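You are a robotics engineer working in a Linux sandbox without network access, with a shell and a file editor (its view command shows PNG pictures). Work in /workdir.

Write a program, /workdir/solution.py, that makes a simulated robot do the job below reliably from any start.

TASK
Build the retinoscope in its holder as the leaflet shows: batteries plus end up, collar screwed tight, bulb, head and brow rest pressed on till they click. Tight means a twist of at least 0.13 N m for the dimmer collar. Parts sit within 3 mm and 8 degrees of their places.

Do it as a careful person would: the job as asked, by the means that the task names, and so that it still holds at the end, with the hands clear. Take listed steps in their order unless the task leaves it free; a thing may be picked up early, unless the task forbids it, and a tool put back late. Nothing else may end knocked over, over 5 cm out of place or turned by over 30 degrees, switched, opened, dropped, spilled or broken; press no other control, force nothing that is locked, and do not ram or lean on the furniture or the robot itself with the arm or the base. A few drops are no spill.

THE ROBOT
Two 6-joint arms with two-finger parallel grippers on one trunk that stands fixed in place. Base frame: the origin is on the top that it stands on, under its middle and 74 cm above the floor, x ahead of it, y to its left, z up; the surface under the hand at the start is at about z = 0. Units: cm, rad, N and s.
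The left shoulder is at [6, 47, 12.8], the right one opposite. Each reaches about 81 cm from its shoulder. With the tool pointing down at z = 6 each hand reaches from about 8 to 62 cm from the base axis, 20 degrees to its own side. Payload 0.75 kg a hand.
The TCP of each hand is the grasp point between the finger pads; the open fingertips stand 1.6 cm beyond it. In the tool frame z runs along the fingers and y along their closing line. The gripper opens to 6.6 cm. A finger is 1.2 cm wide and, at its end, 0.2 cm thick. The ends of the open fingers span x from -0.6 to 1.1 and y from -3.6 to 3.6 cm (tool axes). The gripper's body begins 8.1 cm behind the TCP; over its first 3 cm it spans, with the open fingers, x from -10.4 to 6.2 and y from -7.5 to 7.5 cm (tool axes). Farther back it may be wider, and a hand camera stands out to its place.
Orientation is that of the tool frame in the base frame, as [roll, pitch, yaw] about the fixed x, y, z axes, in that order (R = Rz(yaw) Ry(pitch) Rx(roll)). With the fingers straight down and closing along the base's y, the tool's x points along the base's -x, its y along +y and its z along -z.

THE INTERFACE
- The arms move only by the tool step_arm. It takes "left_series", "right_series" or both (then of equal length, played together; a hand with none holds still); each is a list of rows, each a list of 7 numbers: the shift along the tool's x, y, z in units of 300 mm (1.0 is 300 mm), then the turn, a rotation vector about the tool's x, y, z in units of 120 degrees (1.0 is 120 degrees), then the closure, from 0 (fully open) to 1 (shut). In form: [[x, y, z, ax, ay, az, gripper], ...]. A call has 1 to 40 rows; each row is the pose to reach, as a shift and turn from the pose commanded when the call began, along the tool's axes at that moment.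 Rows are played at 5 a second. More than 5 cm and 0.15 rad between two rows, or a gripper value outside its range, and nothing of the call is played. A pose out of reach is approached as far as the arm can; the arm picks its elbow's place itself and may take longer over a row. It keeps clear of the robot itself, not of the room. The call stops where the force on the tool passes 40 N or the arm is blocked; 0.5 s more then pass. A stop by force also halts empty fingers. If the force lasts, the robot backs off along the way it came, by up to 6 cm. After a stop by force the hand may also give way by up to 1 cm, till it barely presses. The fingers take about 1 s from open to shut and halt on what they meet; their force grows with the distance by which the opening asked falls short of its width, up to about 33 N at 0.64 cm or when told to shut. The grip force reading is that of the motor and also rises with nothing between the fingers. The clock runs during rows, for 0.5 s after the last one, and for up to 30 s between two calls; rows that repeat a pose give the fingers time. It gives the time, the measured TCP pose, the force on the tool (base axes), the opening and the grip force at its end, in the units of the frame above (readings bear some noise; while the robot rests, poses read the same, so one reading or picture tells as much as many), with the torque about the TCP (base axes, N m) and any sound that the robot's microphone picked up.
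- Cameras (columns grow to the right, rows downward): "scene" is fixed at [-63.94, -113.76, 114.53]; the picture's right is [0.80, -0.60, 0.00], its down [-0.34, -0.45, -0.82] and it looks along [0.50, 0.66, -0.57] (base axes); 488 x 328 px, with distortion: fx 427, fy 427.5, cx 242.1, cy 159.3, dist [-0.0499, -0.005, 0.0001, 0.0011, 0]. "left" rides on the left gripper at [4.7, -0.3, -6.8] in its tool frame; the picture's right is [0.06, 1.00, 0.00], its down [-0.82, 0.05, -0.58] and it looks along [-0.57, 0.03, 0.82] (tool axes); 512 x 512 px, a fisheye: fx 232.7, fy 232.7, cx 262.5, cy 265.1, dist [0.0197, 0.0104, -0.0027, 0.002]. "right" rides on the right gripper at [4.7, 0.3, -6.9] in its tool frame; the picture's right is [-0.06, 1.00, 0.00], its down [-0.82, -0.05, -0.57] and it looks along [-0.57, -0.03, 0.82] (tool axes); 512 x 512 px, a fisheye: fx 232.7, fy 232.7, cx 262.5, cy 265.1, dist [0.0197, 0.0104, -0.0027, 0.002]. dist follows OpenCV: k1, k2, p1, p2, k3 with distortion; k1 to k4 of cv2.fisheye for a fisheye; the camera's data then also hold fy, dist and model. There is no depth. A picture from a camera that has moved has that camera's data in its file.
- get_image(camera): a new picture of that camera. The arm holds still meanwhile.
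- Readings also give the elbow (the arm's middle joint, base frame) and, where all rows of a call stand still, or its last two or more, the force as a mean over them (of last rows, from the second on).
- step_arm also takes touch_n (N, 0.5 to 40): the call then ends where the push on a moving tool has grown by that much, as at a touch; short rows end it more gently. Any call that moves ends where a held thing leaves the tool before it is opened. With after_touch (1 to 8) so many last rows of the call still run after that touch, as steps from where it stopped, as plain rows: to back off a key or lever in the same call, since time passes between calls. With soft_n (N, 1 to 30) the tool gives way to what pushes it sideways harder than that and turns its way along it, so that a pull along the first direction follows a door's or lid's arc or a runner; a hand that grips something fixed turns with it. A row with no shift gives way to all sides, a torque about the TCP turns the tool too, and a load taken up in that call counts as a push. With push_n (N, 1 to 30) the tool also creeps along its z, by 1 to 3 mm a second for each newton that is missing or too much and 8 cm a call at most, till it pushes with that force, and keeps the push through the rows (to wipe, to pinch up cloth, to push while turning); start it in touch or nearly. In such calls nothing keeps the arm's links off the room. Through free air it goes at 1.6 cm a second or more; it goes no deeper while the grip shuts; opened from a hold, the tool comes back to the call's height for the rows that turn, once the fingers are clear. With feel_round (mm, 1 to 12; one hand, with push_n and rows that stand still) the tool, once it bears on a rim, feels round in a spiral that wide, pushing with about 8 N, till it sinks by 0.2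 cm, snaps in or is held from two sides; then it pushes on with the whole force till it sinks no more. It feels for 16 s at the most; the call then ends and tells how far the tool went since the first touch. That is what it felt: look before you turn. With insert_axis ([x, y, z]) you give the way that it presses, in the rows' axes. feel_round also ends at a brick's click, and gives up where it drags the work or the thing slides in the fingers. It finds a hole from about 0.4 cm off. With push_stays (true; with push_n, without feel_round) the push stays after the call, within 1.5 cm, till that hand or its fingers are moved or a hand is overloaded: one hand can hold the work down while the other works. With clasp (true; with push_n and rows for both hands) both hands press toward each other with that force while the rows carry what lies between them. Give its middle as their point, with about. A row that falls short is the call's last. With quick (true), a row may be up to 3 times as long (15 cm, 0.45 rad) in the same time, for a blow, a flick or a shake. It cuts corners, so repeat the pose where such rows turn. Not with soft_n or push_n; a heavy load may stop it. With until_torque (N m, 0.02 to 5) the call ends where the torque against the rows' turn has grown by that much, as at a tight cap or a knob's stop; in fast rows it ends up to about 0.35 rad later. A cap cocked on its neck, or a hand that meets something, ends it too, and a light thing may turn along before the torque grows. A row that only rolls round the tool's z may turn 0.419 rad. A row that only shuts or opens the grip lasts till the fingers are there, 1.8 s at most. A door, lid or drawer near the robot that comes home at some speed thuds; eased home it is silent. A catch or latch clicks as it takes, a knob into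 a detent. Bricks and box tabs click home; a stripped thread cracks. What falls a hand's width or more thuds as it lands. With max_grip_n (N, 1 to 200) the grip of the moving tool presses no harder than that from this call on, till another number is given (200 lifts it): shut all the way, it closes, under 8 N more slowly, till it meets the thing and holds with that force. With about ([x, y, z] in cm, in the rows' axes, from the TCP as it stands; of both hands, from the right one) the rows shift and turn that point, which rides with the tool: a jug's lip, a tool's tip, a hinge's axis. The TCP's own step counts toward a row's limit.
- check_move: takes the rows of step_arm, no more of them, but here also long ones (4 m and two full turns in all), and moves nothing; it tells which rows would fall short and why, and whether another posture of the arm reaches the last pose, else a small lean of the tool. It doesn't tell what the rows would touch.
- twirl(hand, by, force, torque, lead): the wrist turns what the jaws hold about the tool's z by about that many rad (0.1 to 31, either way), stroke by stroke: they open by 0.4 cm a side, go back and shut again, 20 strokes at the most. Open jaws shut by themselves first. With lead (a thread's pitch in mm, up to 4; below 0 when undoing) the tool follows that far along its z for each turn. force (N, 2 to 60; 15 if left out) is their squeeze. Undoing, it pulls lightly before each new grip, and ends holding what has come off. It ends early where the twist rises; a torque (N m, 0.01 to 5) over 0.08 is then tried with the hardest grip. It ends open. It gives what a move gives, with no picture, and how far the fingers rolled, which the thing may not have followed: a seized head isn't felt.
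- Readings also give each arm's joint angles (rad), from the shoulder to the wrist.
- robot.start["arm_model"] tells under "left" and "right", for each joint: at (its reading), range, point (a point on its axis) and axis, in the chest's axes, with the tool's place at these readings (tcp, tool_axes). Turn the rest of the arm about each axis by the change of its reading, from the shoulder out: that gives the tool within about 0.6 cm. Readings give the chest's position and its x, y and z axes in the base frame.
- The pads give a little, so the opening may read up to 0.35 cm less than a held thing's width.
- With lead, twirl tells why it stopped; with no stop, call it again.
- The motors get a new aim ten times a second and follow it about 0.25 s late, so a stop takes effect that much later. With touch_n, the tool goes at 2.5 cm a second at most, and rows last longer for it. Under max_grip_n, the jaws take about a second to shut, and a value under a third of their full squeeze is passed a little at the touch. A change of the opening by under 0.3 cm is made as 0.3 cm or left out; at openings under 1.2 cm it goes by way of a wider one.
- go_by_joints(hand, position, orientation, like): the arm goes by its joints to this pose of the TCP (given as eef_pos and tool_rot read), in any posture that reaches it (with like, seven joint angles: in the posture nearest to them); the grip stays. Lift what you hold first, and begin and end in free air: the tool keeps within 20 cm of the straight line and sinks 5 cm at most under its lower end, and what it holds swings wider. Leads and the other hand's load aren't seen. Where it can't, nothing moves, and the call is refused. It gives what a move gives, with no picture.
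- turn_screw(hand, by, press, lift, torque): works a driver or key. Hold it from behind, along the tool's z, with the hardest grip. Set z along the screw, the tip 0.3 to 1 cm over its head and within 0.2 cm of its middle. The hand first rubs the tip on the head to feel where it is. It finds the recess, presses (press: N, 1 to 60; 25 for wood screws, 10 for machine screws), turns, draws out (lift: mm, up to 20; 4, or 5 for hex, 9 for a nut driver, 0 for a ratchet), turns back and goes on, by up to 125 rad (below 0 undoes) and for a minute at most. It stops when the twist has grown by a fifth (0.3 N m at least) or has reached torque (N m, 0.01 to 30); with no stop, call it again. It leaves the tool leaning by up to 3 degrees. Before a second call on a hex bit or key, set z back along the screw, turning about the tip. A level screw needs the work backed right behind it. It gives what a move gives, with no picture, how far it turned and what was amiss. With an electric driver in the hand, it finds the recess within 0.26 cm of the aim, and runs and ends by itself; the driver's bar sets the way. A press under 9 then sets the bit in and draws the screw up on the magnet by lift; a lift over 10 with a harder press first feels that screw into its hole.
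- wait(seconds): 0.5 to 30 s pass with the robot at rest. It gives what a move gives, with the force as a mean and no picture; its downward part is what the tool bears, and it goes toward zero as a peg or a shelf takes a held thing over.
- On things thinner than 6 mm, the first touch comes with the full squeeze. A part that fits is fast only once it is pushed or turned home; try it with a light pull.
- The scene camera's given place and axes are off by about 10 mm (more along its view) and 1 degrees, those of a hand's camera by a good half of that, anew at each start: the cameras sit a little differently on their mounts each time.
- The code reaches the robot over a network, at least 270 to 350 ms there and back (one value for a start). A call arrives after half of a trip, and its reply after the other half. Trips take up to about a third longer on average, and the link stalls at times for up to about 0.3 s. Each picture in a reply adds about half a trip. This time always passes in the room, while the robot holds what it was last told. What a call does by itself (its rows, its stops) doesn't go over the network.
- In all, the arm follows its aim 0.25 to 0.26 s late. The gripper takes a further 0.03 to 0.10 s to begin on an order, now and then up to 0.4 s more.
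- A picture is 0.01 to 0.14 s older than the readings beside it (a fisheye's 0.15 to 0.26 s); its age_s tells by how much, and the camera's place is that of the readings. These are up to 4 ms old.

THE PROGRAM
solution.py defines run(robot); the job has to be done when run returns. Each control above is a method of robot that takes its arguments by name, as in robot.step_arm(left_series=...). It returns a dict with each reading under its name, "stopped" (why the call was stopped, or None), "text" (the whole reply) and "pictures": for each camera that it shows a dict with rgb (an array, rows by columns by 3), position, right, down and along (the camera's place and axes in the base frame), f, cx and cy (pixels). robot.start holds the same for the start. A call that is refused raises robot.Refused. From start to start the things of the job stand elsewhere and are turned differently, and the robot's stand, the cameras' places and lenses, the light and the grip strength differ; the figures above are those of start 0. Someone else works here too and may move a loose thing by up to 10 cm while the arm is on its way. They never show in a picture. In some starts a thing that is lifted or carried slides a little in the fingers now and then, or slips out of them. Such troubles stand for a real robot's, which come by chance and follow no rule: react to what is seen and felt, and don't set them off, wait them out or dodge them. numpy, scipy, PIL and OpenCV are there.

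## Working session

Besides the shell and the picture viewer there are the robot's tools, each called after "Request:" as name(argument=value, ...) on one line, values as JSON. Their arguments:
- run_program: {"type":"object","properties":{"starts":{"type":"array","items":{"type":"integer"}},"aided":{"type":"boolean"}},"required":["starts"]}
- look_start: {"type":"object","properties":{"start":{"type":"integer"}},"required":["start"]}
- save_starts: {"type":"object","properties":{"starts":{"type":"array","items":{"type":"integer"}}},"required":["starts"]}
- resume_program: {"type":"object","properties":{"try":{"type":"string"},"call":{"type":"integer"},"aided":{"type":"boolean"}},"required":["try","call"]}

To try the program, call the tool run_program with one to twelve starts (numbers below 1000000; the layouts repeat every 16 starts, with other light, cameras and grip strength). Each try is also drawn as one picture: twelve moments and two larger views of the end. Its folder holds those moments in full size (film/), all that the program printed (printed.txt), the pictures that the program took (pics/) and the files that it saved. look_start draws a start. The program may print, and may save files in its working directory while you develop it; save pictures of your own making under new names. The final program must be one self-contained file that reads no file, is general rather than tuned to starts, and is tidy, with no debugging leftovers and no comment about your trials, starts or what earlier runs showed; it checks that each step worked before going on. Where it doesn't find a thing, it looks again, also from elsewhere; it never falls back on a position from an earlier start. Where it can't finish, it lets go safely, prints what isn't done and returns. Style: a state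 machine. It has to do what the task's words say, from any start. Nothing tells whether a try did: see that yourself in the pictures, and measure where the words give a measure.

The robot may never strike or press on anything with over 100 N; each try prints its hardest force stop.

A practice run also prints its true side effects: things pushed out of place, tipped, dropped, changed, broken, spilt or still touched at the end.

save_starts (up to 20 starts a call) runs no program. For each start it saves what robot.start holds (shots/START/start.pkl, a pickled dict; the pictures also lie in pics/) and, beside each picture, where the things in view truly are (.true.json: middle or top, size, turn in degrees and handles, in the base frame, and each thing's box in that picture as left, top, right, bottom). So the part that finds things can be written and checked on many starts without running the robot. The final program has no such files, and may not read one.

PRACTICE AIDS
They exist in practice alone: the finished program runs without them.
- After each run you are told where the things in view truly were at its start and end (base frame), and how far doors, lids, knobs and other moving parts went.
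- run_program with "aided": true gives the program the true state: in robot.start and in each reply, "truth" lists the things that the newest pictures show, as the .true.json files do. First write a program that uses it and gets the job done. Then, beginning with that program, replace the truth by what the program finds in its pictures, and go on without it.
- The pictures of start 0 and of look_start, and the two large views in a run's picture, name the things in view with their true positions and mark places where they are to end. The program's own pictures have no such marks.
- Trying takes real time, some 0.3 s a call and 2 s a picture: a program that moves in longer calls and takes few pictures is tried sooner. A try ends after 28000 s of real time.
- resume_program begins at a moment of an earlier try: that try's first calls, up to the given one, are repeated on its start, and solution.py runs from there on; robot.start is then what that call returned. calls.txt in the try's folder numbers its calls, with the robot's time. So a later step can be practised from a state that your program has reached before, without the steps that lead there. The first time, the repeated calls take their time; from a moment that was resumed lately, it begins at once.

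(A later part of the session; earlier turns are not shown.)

View /workdir/tmp/m.png

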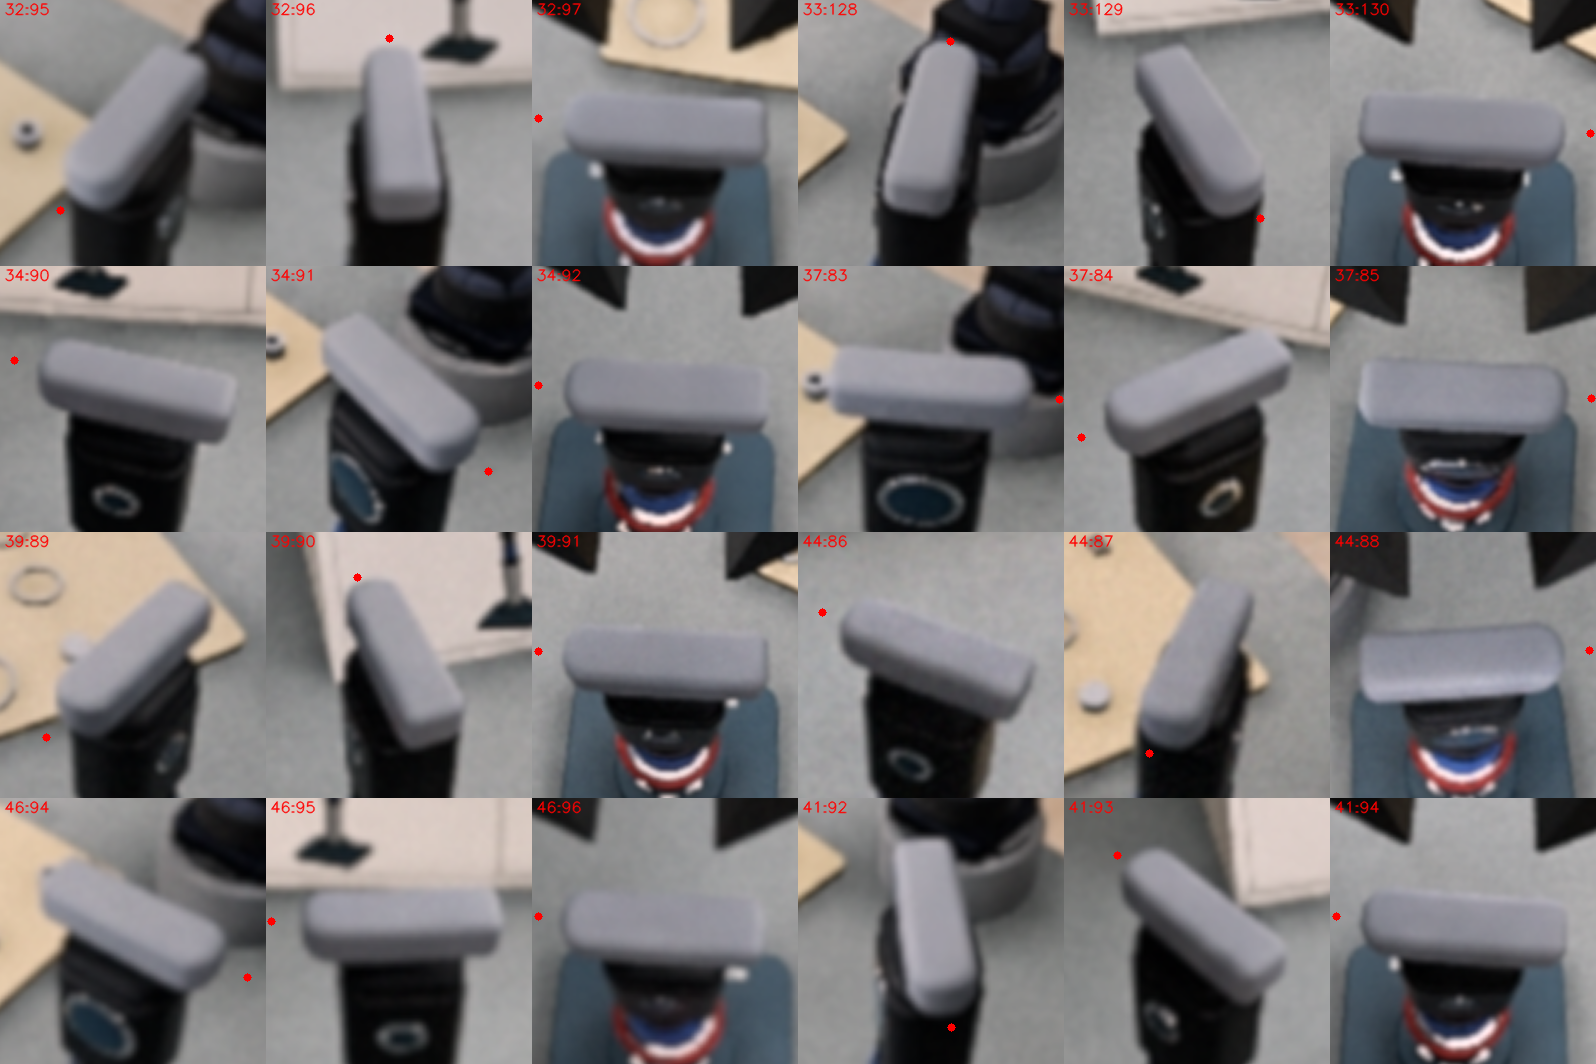

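```bash
cd /workdir; ls; wc -l src/*.py exp/lab4.py
```

```text
dev
exp
pics
runs
shots
solution.py
src
start0
tmp
    87 src/a_head.py
   221 src/b_shapes.py
   274 src/c_sight.py
   380 src/ca_find.py
   216 src/d_hand.py
   225 src/e_plan.py
   318 src/f_cell.py
   505 src/g_job.py
   108 exp/lab4.py
  2334 total
```

```bash
cd /workdir; cat src/g_job.py
```

```text
# ---------------------------------------------------------------- the job

ORDER = ('handle', 'battery', 'battery', 'collar', 'bulb', 'sleeve', 'head', 'brow rest')
# The height of a part's foot above the table: where it is let go, where it meets the rim, and where it is free.
SEATS = {'handle': (1.2, 3.4, 3.4), 'battery': (9.8, 12.0, 12.0), 'collar': (11.4, 12.0, 12.0), 'bulb': (13.1, 14.1, 14.1),
         'sleeve': (12.5, 14.1, 16.3), 'head': (14.2, 15.5, 16.3), 'brow rest': (20.4, 21.0, 21.0)}
# For a part that clicks: the height on it and the opening at which fingertips press it.
CLICKS = {'bulb': (2.4, 0.0), 'head': (6.8, 1.7), 'brow rest': (1.8, 1.7)}
TWISTS = (0, 17, -17, 30)   # degrees by which the handle's foot is turned for one try after the other
LEANS = (0, 8, -8, 16, -16, 25, -25)
COLLAR_TIGHT, BATTERY_TOP = 11.1, 11.7
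TIGHT = 0.25            # N m as read, which leaves well over 0.13 N m beyond the wrist's friction
FINGERTIP = np.array([0.36, 0, 1.6])
PATIENCE = 14           # setbacks with one part before the job is given up


class Job(Cell):
    """The state machine: each state does its work, checks it, and returns the next state."""

    def __init__(self, robot):
        super().__init__(robot)
        self.todo, self.unsure = list(ORDER), []
        self.part = self.leg = self.goal = None
        self.begin()

    @property
    def kind(self):
        return self.todo[0]

    @property
    def hand(self):
        return self.leg.hand

    @property
    def carrying(self):
        return any(hand.load for hand in self.hands)

    @property
    def clicked(self):
        return sum(hand.clicks for hand in self.hands) > 0

    def work(self):
        state = self.search
        while state and self.setbacks < PATIENCE:
            try:
                state = state()
            except (Trouble, self.robot.Refused) as trouble:
                state = self.setback(trouble, self.recover)

    def setback(self, why, state):
        print(f'{self.kind}: {why}')
        self.setbacks += 1
        return state

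    # States that find and fetch a part.

    def search(self):
        views = self.survey(stray=min(self.surveys, 1.5))
        self.surveys += 1
        if self.carrying:
            self.leg = self.choose_leg()
            return self.carry
        self.find_parts(views, self.todo)
        if any(b.kind == self.kind for b in self.loose):
            self.mounted = False
            return self.locate
        return self.setback('not seen on the table', self.check if self.mounted else self.search)

    def locate(self):
        candidates = [b for b in self.loose if b.kind == self.kind]
        if not candidates:
            return self.search
        self.part = candidates[self.setbacks // 3 % len(candidates)] if self.part not in candidates or self.setbacks > 2 else self.part
        before = self.part.centre
        views = self.inspect(self.part)
        if views is None:
            return self.setback('not where it was', self.search)
        if self.disturbed(views, self.loose):
            return self.setback('something else has been moved', self.search)
        if np.linalg.norm(self.part.centre - before) > 4:
            return self.setback('seen at another place', self.locate)
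        return self.pick

    def pick(self):
        part = self.part
        self.leg = self.choose_leg()
        hand, leg = self.hand, self.leg
        self.travel(hand, part.T @ leg.grasp @ pose([0, 0, -HOVER]))
        hand.grip(leg.width + leg.play)
        before = part.T
        view = self.look(hand)
        if self.refit(part, view) < 0.12 or gap(before, part.T)[0] > 1:
            part.T = before
            return self.setback('not where it was', self.check if self.mounted else self.locate)
        if self.disturbed([view], self.loose):
            return self.setback('something else has been moved', self.search)
        T = part.T @ leg.grasp
        hand.approach(T @ pose([0, 0, -0.8]), -T[:3, 2], [0, 0, 1.0], min(0.12, leg.play / 8))
        hand.glide(T)
        if gap(hand.T, T)[0] > 0.3 and hand.force[2] < 12:
            hand.glide(T)
        if gap(hand.T, T)[0] > 0.6 or hand.force[2] > 20:
            raise Trouble('the fingers did not get round it')
        hand.grip(0, rest=5)
        hand.load, hand.hold = part, self.pinched(inv(hand.T) @ part.T)
        self.hold_on()
        self.mounted = False
        lift = SEATS[self.kind][2] + 1.5 - part.T[2, 3] if part.T[2, 3] > 9 else 0
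        hand.move(shifted(hand.T, 2.2 * EZ), 0.6, rest=0)
        hand.move(shifted(hand.T, max(2.0, lift - 2.2) * EZ), 1.2)
        return self.carry

    def carry(self):
        hand, part = self.hand, self.part
        for arrived in (False, True, True):
            self.hold_on()
            view = self.look_at_stack(hand) if arrived else self.look(hand)
            if share_of(part, [view]) < 0.06:
                raise Trouble('not seen between the fingers')
            if self.disturbed([view]):
                return self.setback('the holder has been moved', self.search)
            if self.kind == 'brow rest':
                self.weigh_ends(part, [view])
                hand.hold = inv(hand.T) @ part.T
            distance, twist = min(gap(inv(self.leg.grasp), T) for T in twins(part.kind, hand.hold, 72, self.leg.final))
            if distance > 0.35 or twist > 7:
                self.leg = self.choose_leg()
            elif arrived:
                break
            height = SEATS[self.kind][2] - SEATS[self.kind][0] + 2.0 if self.leg.final else 3.0
            self.travel(hand, shifted(self.leg.goal, height * EZ) @ self.leg.grasp)
        return self.insert if self.leg.final else self.set_down

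    def set_down(self):
        hand, part = self.hand, self.part
        goal = self.as_held(self.leg.goal)
        hand.approach(shifted(goal, 0.5 * EZ) @ inv(hand.hold), EZ, hand.hold[:3, 3], 0.3)
        hand.glide(shifted(goal, -0.15 * EZ) @ inv(hand.hold), 0.15)
        self.release()
        part.T = goal
        return self.locate

    # States that put it in its place.

    def insert(self):
        hand, part = self.hand, self.part
        home, rim, free = SEATS[self.kind]
        deep = rim - min(0.8, 0.45 * (rim - home))
        self.goal = self.aimed(TWISTS[self.tries % len(TWISTS)] if self.kind == 'handle' else 0)

        def at_height(z, aside=0 * EZ):
            return shifted(self.goal, (z - home) * EZ + aside) @ inv(hand.hold)

        hand.approach(at_height(free + 0.5), EZ, hand.hold[:3, 3], 0.1)
        self.hold_on()
        self.mounted = True
        if free > rim:
            hand.glide(at_height(rim + 0.4), 0.3)
        hand.glide(at_height(rim - 0.7), 0.15)
        for k, radius in enumerate((0, 0, 0.1, 0.1, 0.15, 0.2) + (0.15, 0.25) * (self.kind != 'handle')):
            if self.height() < deep - 0.1 or not self.holds(hand):
                break
            aside = radius * about(EZ, 137 * (k + self.tries)) @ EX
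            hand.wiggle(at_height(rim, aside), hand.hold[:3, 3], 4 if self.kind == 'brow rest' else 9)
        self.lower(home, deep)
        if self.kind == 'handle':
            entered = self.height() < home + 0.8 and angle(part.axis, EZ) < 9
        else:
            entered = self.clicked or self.height() < deep
        if not entered:
            return self.withdraw
        self.goal = shifted(part.T, (home - self.height()) * EZ)
        if self.kind == 'bulb':
            self.push_home(hand, hand.hold[:3, 3], 24)
        self.release()
        return self.check

    def withdraw(self):
        hand = self.hand
        hand.relax()
        hand.move(shifted(hand.T, (SEATS[self.kind][2] + 2 - self.height()) * EZ), 0.7)
        self.hold_on()
        self.mounted, self.tries = False, self.tries + 1
        return self.carry if self.tries % len(TWISTS) else self.setback('it does not go in', self.recover)

    def check(self):
        """See where the part has ended up on the instrument."""
        part, (home, rim, _) = self.part, SEATS[self.kind]
        self.loose += [part] * (part not in self.loose)
        part.T = self.goal
        views = self.look_round(part)
        if self.disturbed(views):
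            return self.setback('the holder has been moved', self.search)
        if self.kind == 'battery' and not self.sticks_out(part, views):
            return self.count_batteries(views)
        if self.find_mounted(part, views) < 0.21:
            return self.setback('not seen on the instrument', self.search)
        aside = np.linalg.norm(part.T[:2, 3] - self.holder.T[:2, 3])
        if self.kind == 'battery' or self.height() > home + 0.55 * (rim - home) or angle(part.axis, EZ) > 9 or aside > 0.7:
            return self.setback('not in its place', self.pick)
        if self.kind in ('head', 'brow rest') and not self.clicked and self.turns < 3:
            if self.kind == 'brow rest':
                self.weigh_ends(part, views)
            skew = angle(part.T[:3, 0] * [1, 1, 0], self.holder.T[:3, 0])
            if skew > 90 or self.kind == 'head' and skew > 3:
                self.turns += 1
                return self.straighten if skew < 25 else self.setback('it faces the wrong way', self.pick)
        if self.kind in CLICKS and not self.clicked:
            if self.presses < 4:
                return self.press
            self.unsure.append(self.kind)
        return self.screw if self.kind == 'collar' else self.advance

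    def count_batteries(self, views):
        self.loose.remove(self.part)
        if self.battery_shows(views):
            self.todo = [kind for kind in self.todo if kind != 'battery']
        elif self.todo[1] == 'battery':
            self.todo.pop(0)
        else:
            return self.setback('the handle is not full', self.search)
        return self.begin()

    def screw(self):
        collar = self.part
        hand, R = self.from_above(collar.T[:3, 3] + 1.2 * EZ, range(0, 360, 10), leans=(0,), roll=-1.7)
        self.travel(hand, pose(collar.T[:3, 3] + 7 * EZ, R))
        hand.grip(5.2)
        self.look_at_stack(hand, collar)
        T, tight = pose(collar.T[:3, 3] + 1.1 * EZ, R), False
        for stroke in range(12):
            if stroke == 0 or gap(hand.T, T)[0] > 0.25:
                hand.approach(T, EZ, np.zeros(3), 0.1)
            hand.grip(0, 8, rest=5)
            if abs(hand.width - 3.65) > 0.4:
                raise Trouble('the fingers missed the collar')
            tight = hand.roll(3.4, 0.15, until_torque=0.07)['stopped'] and self.wring(hand)
            hand.grip(5.2, rest=3)
            if tight:
                break
            hand.roll(hand.joints(T)[5] - hand.q[5], 0.4)
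        hand.move(shifted(hand.T, 6 * EZ))
        if not tight:
            return self.setback('it does not get tight', self.pick)
        return self.advance

    def straighten(self):
        """Turn the head, while it is still loose, to the front by closing the pads on its faces."""
        head, pads = self.part, FINGERTIP * EX
        headings = heading_of(self.holder.T[:3, 0]) + np.array([0, 180])
        hand, R = self.from_above(carry(head.T, 6.6 * EZ), headings, LEANS)
        self.travel(hand, pose(carry(head.T, 12.5 * EZ) - R @ pads, R))
        hand.grip(4.2)
        self.look_at_stack(hand, head)
        hand.approach(pose(carry(head.T, 6.6 * EZ) - R @ pads, R), EZ, pads, 0.1)
        hand.grip(0, 8, rest=6)
        hand.grip(4.2, rest=3)
        hand.move(shifted(hand.T, 6 * EZ), 1.2)
        self.goal = pose(self.goal[:3, 3], self.holder.T[:3, :3])
        return self.check

    def press(self):
        part, (height, opening) = self.part, CLICKS[self.kind]
        headings = heading_of(part.T[:3, 1]) + np.arange(0, 360, 180 if part.kind in FOLDS else 15)
        hand, R = self.from_above(carry(part.T, height * EZ) + 1.6 * EZ, headings, LEANS)
        tip = FINGERTIP - 0.53 * EX * np.sign(np.round(R[2, 0], 2))

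        def over(gap_left):
            return pose(carry(part.T, height * EZ) + gap_left * EZ - R @ tip, R)

        self.travel(hand, over(4.5))
        hand.grip(opening or 1.6)
        self.look_at_stack(hand, part)
        hand.approach(over(0.45), EZ, tip)
        if not opening:
            hand.glide(over(0.2), 0.15)
            hand.grip(0, 8, rest=4)
        hand.glide(over(-0.3), 0.15)
        self.push_home(hand, tip, 36, shove=self.presses > 0)
        self.presses += 1
        hand.relax()
        hand.grip(1.7)
        hand.move(shifted(hand.T, 4.5 * EZ), 0.8)
        return self.check if self.clicked else self.setback('no click', self.check)

    def advance(self):
        home = COLLAR_TIGHT if self.kind == 'collar' else SEATS[self.kind][0]
        self.part.T = shifted(self.part.T, (home - self.height()) * EZ)
        self.loose.remove(self.part)
        self.stack.append(self.part)
        self.todo.pop(0)
        return self.begin()

    def begin(self):
        self.setbacks = self.surveys = self.tries = self.turns = self.presses = 0
        self.mounted = False    # whether the part was last known to be on the instrument
        for hand in self.hands:
            hand.clicks, hand.shunned = 0, []
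        return self.locate if self.todo else None

    def recover(self):
        """Get the hands free: lay down what is still held, let go and draw back."""
        for hand in self.hands:
            hand.shunned.append(hand.T)
            hand.relax()
            if hand.load and self.holds(hand):
                hand.move(shifted(hand.T, 3 * EZ), 0.8)
                leg = self.find_leg(direct=False)
                if leg and self.holds(hand):
                    self.leg, self.mounted = leg, False
                    self.travel(hand, shifted(leg.goal, 3 * EZ) @ leg.grasp)
                    return self.set_down
            if hand.T[2, 3] < 12 or hand.load or hand.closure > 0:
                hand.load = None
                hand.grip(min(hand.width + 1.2, OPEN), rest=3)
                hand.move(shifted(hand.T, 5 * EZ), 0.8)
        return self.check if self.mounted else self.search

    def leave(self):
        """Let go, take the hands away, and tell what is not done."""
        for hand in self.hands:
            try:
                if hand.load:
                    self.release()
                self.travel(hand, PARKS[hand.name])
                hand.grip(OPEN)
            except (Trouble, self.robot.Refused) as trouble:
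                print(trouble)
        undone = self.todo + [f'the click of the {kind}' for kind in self.unsure]
        print('Not done: ' + ', '.join(undone) if undone else 'The retinoscope is built.')

    # What the states share.

    def disturbed(self, views, parts=()):
        """Whether the holder or one of these parts has left its place; surveys that keep finding them there are believed."""
        parts = [b for b in parts if b is not self.part and self.surveys < 2]
        return self.missing(views, parts + [self.holder] * (self.surveys < 4))

    def find_leg(self, direct):
        home, _, free = SEATS[self.kind]
        facing = self.stack[-1] if self.kind == 'brow rest' else self.holder
        goal = pose([*self.holder.T[:2, 3], home], about(EZ, heading_of(facing.T[:3, 0])))
        return plan(self.hands, self.part, twins(self.kind, goal), free - home, self.without(self.part), direct)

    def choose_leg(self):
        """The next leg; the handle goes to its seat only from standing, when its six sides show well."""
        leg = self.find_leg(self.kind != 'handle' or (self.leg.final if self.carrying else self.part.axis[2] > 0.98))
        if leg is None:
            raise Trouble('no way to take it')
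        if self.kind == 'sleeve' and leg.goal[2, 2] < -0.9:
            self.part.T, leg.goal, leg.grasp = self.part.T @ UPENDED, leg.goal @ UPENDED, UPENDED @ leg.grasp
            leg.hand.hold = inv(leg.hand.T) @ self.part.T
        return leg

    def pinched(self, hold):
        """The part's pose in the tool, once the pads have centred it and turned it square to them."""
        part = self.part
        if part.kind in ('head', 'brow rest') or abs(hold[1, 2]) > 0.7:
            normal = max([*hold[:3, :3].T, *-hold[:3, :3].T], key=lambda n: n[1])
            R = swing(normal, EY)
        else:
            R = swing(hold[:3, 2], hold[:3, 2] * [1, 0, 1])
        hold = turned(hold, R, FINGERTIP / 2)
        return shifted(hold, -EY * carry(hold, part.middle)[1])

    def holds(self, hand):
        return -0.5 < hand.width - self.leg.width < 0.35

    def hold_on(self):
        if not self.holds(self.hand):
            raise Trouble('not held as it should be')

    def as_held(self, goal):
        """The goal, turned about its axis so that the hand comes to it as planned."""
        if self.kind in ('head', 'brow rest'):
            return goal
        tool = (goal @ self.leg.grasp)[:3, :3]
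        return min(twins(self.kind, goal, 360, self.leg.final), key=lambda T: abs(T[:3, :3] @ self.hand.hold[:3, :3].T - tool).sum())

    def aimed(self, twist):
        """The goal on the axis of the instrument as last seen."""
        goal = self.as_held(self.leg.goal)
        R = about(EZ, twist) @ goal[:3, :3]
        if self.kind == 'brow rest':
            R = about(EZ, wrap(heading_of(self.stack[-1].T[:3, 0]) - heading_of(R[:, 0]), 180)) @ R
        return self.aimed_at(R)

    def aimed_at(self, R):
        if not self.stack:
            return pose([*self.holder.T[:2, 3], SEATS['handle'][0]], R)
        return pose(carry(self.stack[0].T, (SEATS[self.kind][0] - SEATS['handle'][0]) * EZ), R)

    def height(self):
        """How high the part's foot is, measured from the handle's foot once that is in its seat."""
        return self.part.T[2, 3] - (self.stack[0].T[2, 3] - SEATS['handle'][0] if self.stack else 0)

    def lower(self, home, deep):
        """Once the held part has entered, lower it to its seat with the head's lens to the front; end with a look at it."""
        hand, part = self.hand, self.part
        for turn_number in range(3):
            sink = self.height() - home + 0.2 if home + 0.3 + 0.3 * turn_number < self.height() < deep else 0
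            skew = wrap(heading_of(self.goal[:3, 0]) - heading_of(part.T[:3, 0])) * (self.kind == 'head' and self.height() < deep)
            if sink or abs(skew) > 1.5:
                hand.glide(turned(shifted(hand.T, -sink * EZ), about(EZ, skew), part.T[:3, 3]), 0.25)
            elif turn_number:
                break
            self.hold_on()
            self.look_at_stack(hand, lean=1.5)

    def upright_stack(self, parts, lean):
        """Stand the parts on the holder's axis; tells the belief that they may lean a little as one."""
        rise = self.part.T[2, 3] - self.height()
        for part in parts:
            part.T = pose([*self.holder.T[:2, 3], part.T[2, 3] - rise], swing(part.axis, EZ) @ part.T[:3, :3])
        return [loose(parts, (0.02, 0.02, 0.12), (lean, lean, 1), parts[0].T[:3, 3])] if parts else []

    def look_at_stack(self, hand, top=None, lean=0.6):
        """Look at the instrument; top is a part that sits on it."""
        parts = self.stack + [top] * bool(top)
        return self.look(hand, parts[::-1], self.upright_stack(parts, lean))

    def find_mounted(self, part, views):
        """Fit the part to the views, at or above its goal; tells the share of its edges that show."""
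        scene, tries, (home, _, free) = self.scene, [], SEATS[part.kind]
        beliefs = self.upright_stack(self.stack, 0.6)
        if beliefs:
            fit(views, self.stack, scene, beliefs)
        goal = self.aimed_at(swing(self.goal[:3, 2], EZ) @ self.goal[:3, :3])
        for rise in np.arange(-1.8 * (part.kind == 'battery'), free - home + 1, 0.3):
            part.T = shifted(goal, rise * EZ)
            tries.append((sum(promise(view, part, scene, 4) for view in views), part.T))
        part.T = max(tries, key=lambda t: t[0])[1]
        return support(fit(views, [part], scene, [loose([part], 0.25, 4)], (8, 4, 2)))[1]

    def sticks_out(self, battery, views):
        """Whether a battery's colours show above the handle."""
        others = self.without(battery)
        poses = np.array([pose([*self.holder.T[:2, 3], z]) for z in np.arange(8.2, 12.1, 0.4)])
        gains, pixels = Search('battery', [Evidence(view, others) for view in views], others).scores(poses)
        self.fills = gains / (pixels + 50)
        return self.fills.max() > 0.35

    def battery_shows(self, views):
        """Whether a battery's bright top fills the handle's mouth."""
        points = layer(np.vstack([circle(r) for r in (0.4, 0.6, 0.8)]) + self.holder.T[:2, 3], BATTERY_TOP)
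        self.light = [np.percentile(view.sample(view.rgb, view.project(points)[None]).mean(-1), 30) for view in views]
        return min(self.light) > 60

    def from_above(self, point, headings, leans, roll=None):
        """The hand and the axes of its tool that come down on the point with most ease."""
        options = []
        for hand, heading, lean in itertools.product(self.hands, headings, leans):
            T = pose(point, tool_axes(heading, lean))
            cost = hand.strain(T) + hand.strain(shifted(T, 5 * EZ)) + abs(lean) / 6
            options.append((cost + (0 if roll is None else 3 * abs(hand.solve(T)[5] - roll)), hand, T))
        for cost, hand, T in sorted(options, key=lambda option: option[0]):
            if np.isfinite(cost) and self.free(hand, shifted(T, 6 * EZ), 1.5):
                return hand, T[:3, :3]
        raise Trouble('no hand reaches it from above')

    def wring(self, hand):
        """Turn on with the hardest grip, in small steps; tells whether the twist got to be tight."""
        hand.grip(0, rest=5)
        twists = [0]
        for _ in range(30):
            hand.roll(0.02, 0.02)
            twists.append(hand.torque[2])
            if np.mean(twists[-2:]) > TIGHT:
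                return True
        return False

    def push_home(self, hand, point, most, shove=False):
        """Push that point of the tool down the holder's axis, ever harder, till it clicks or slides; then ease off."""
        R, height = hand.T[:3, :3], carry(hand.T, point)[2]
        for _ in range(16):
            now = carry(hand.T, point)
            if self.clicked or now[2] < height - 0.8:
                break
            T = turned(hand.T, turn(0.6 * turn_vector(R @ hand.T[:3, :3].T)), now)
            T = shifted(T, 0.6 * (self.holder.T[:3, 3] - now) * [1, 1, 0])
            if hand.force[2] > most:
                if shove:
                    hand.bear(T, point, 18, rows=2)
                break
            if hand.bear(T, point, 4)['stopped']:
                break
        hand.relax(0.5)

    def release(self):
        """Open, and rise till the fingertips are above the part."""
        hand, part = self.hand, self.part
        hand.relax(0.5 if self.clicked else 1)
        hand.load = None
        hand.grip(hand.width + self.leg.play + 0.2, rest=3)
        rise = carry(part.T, part.corners)[:, 2].max() - carry(hand.T, FINGERTIP)[2] + 2.0
        hand.move(shifted(hand.T, 1.5 * EZ), 0.7, rest=0)
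        hand.move(shifted(hand.T, max(rise - 1.5, 2.5) * EZ), 1.5)


def run(robot):
    job = Job(robot)
    job.work()
    job.leave()
```

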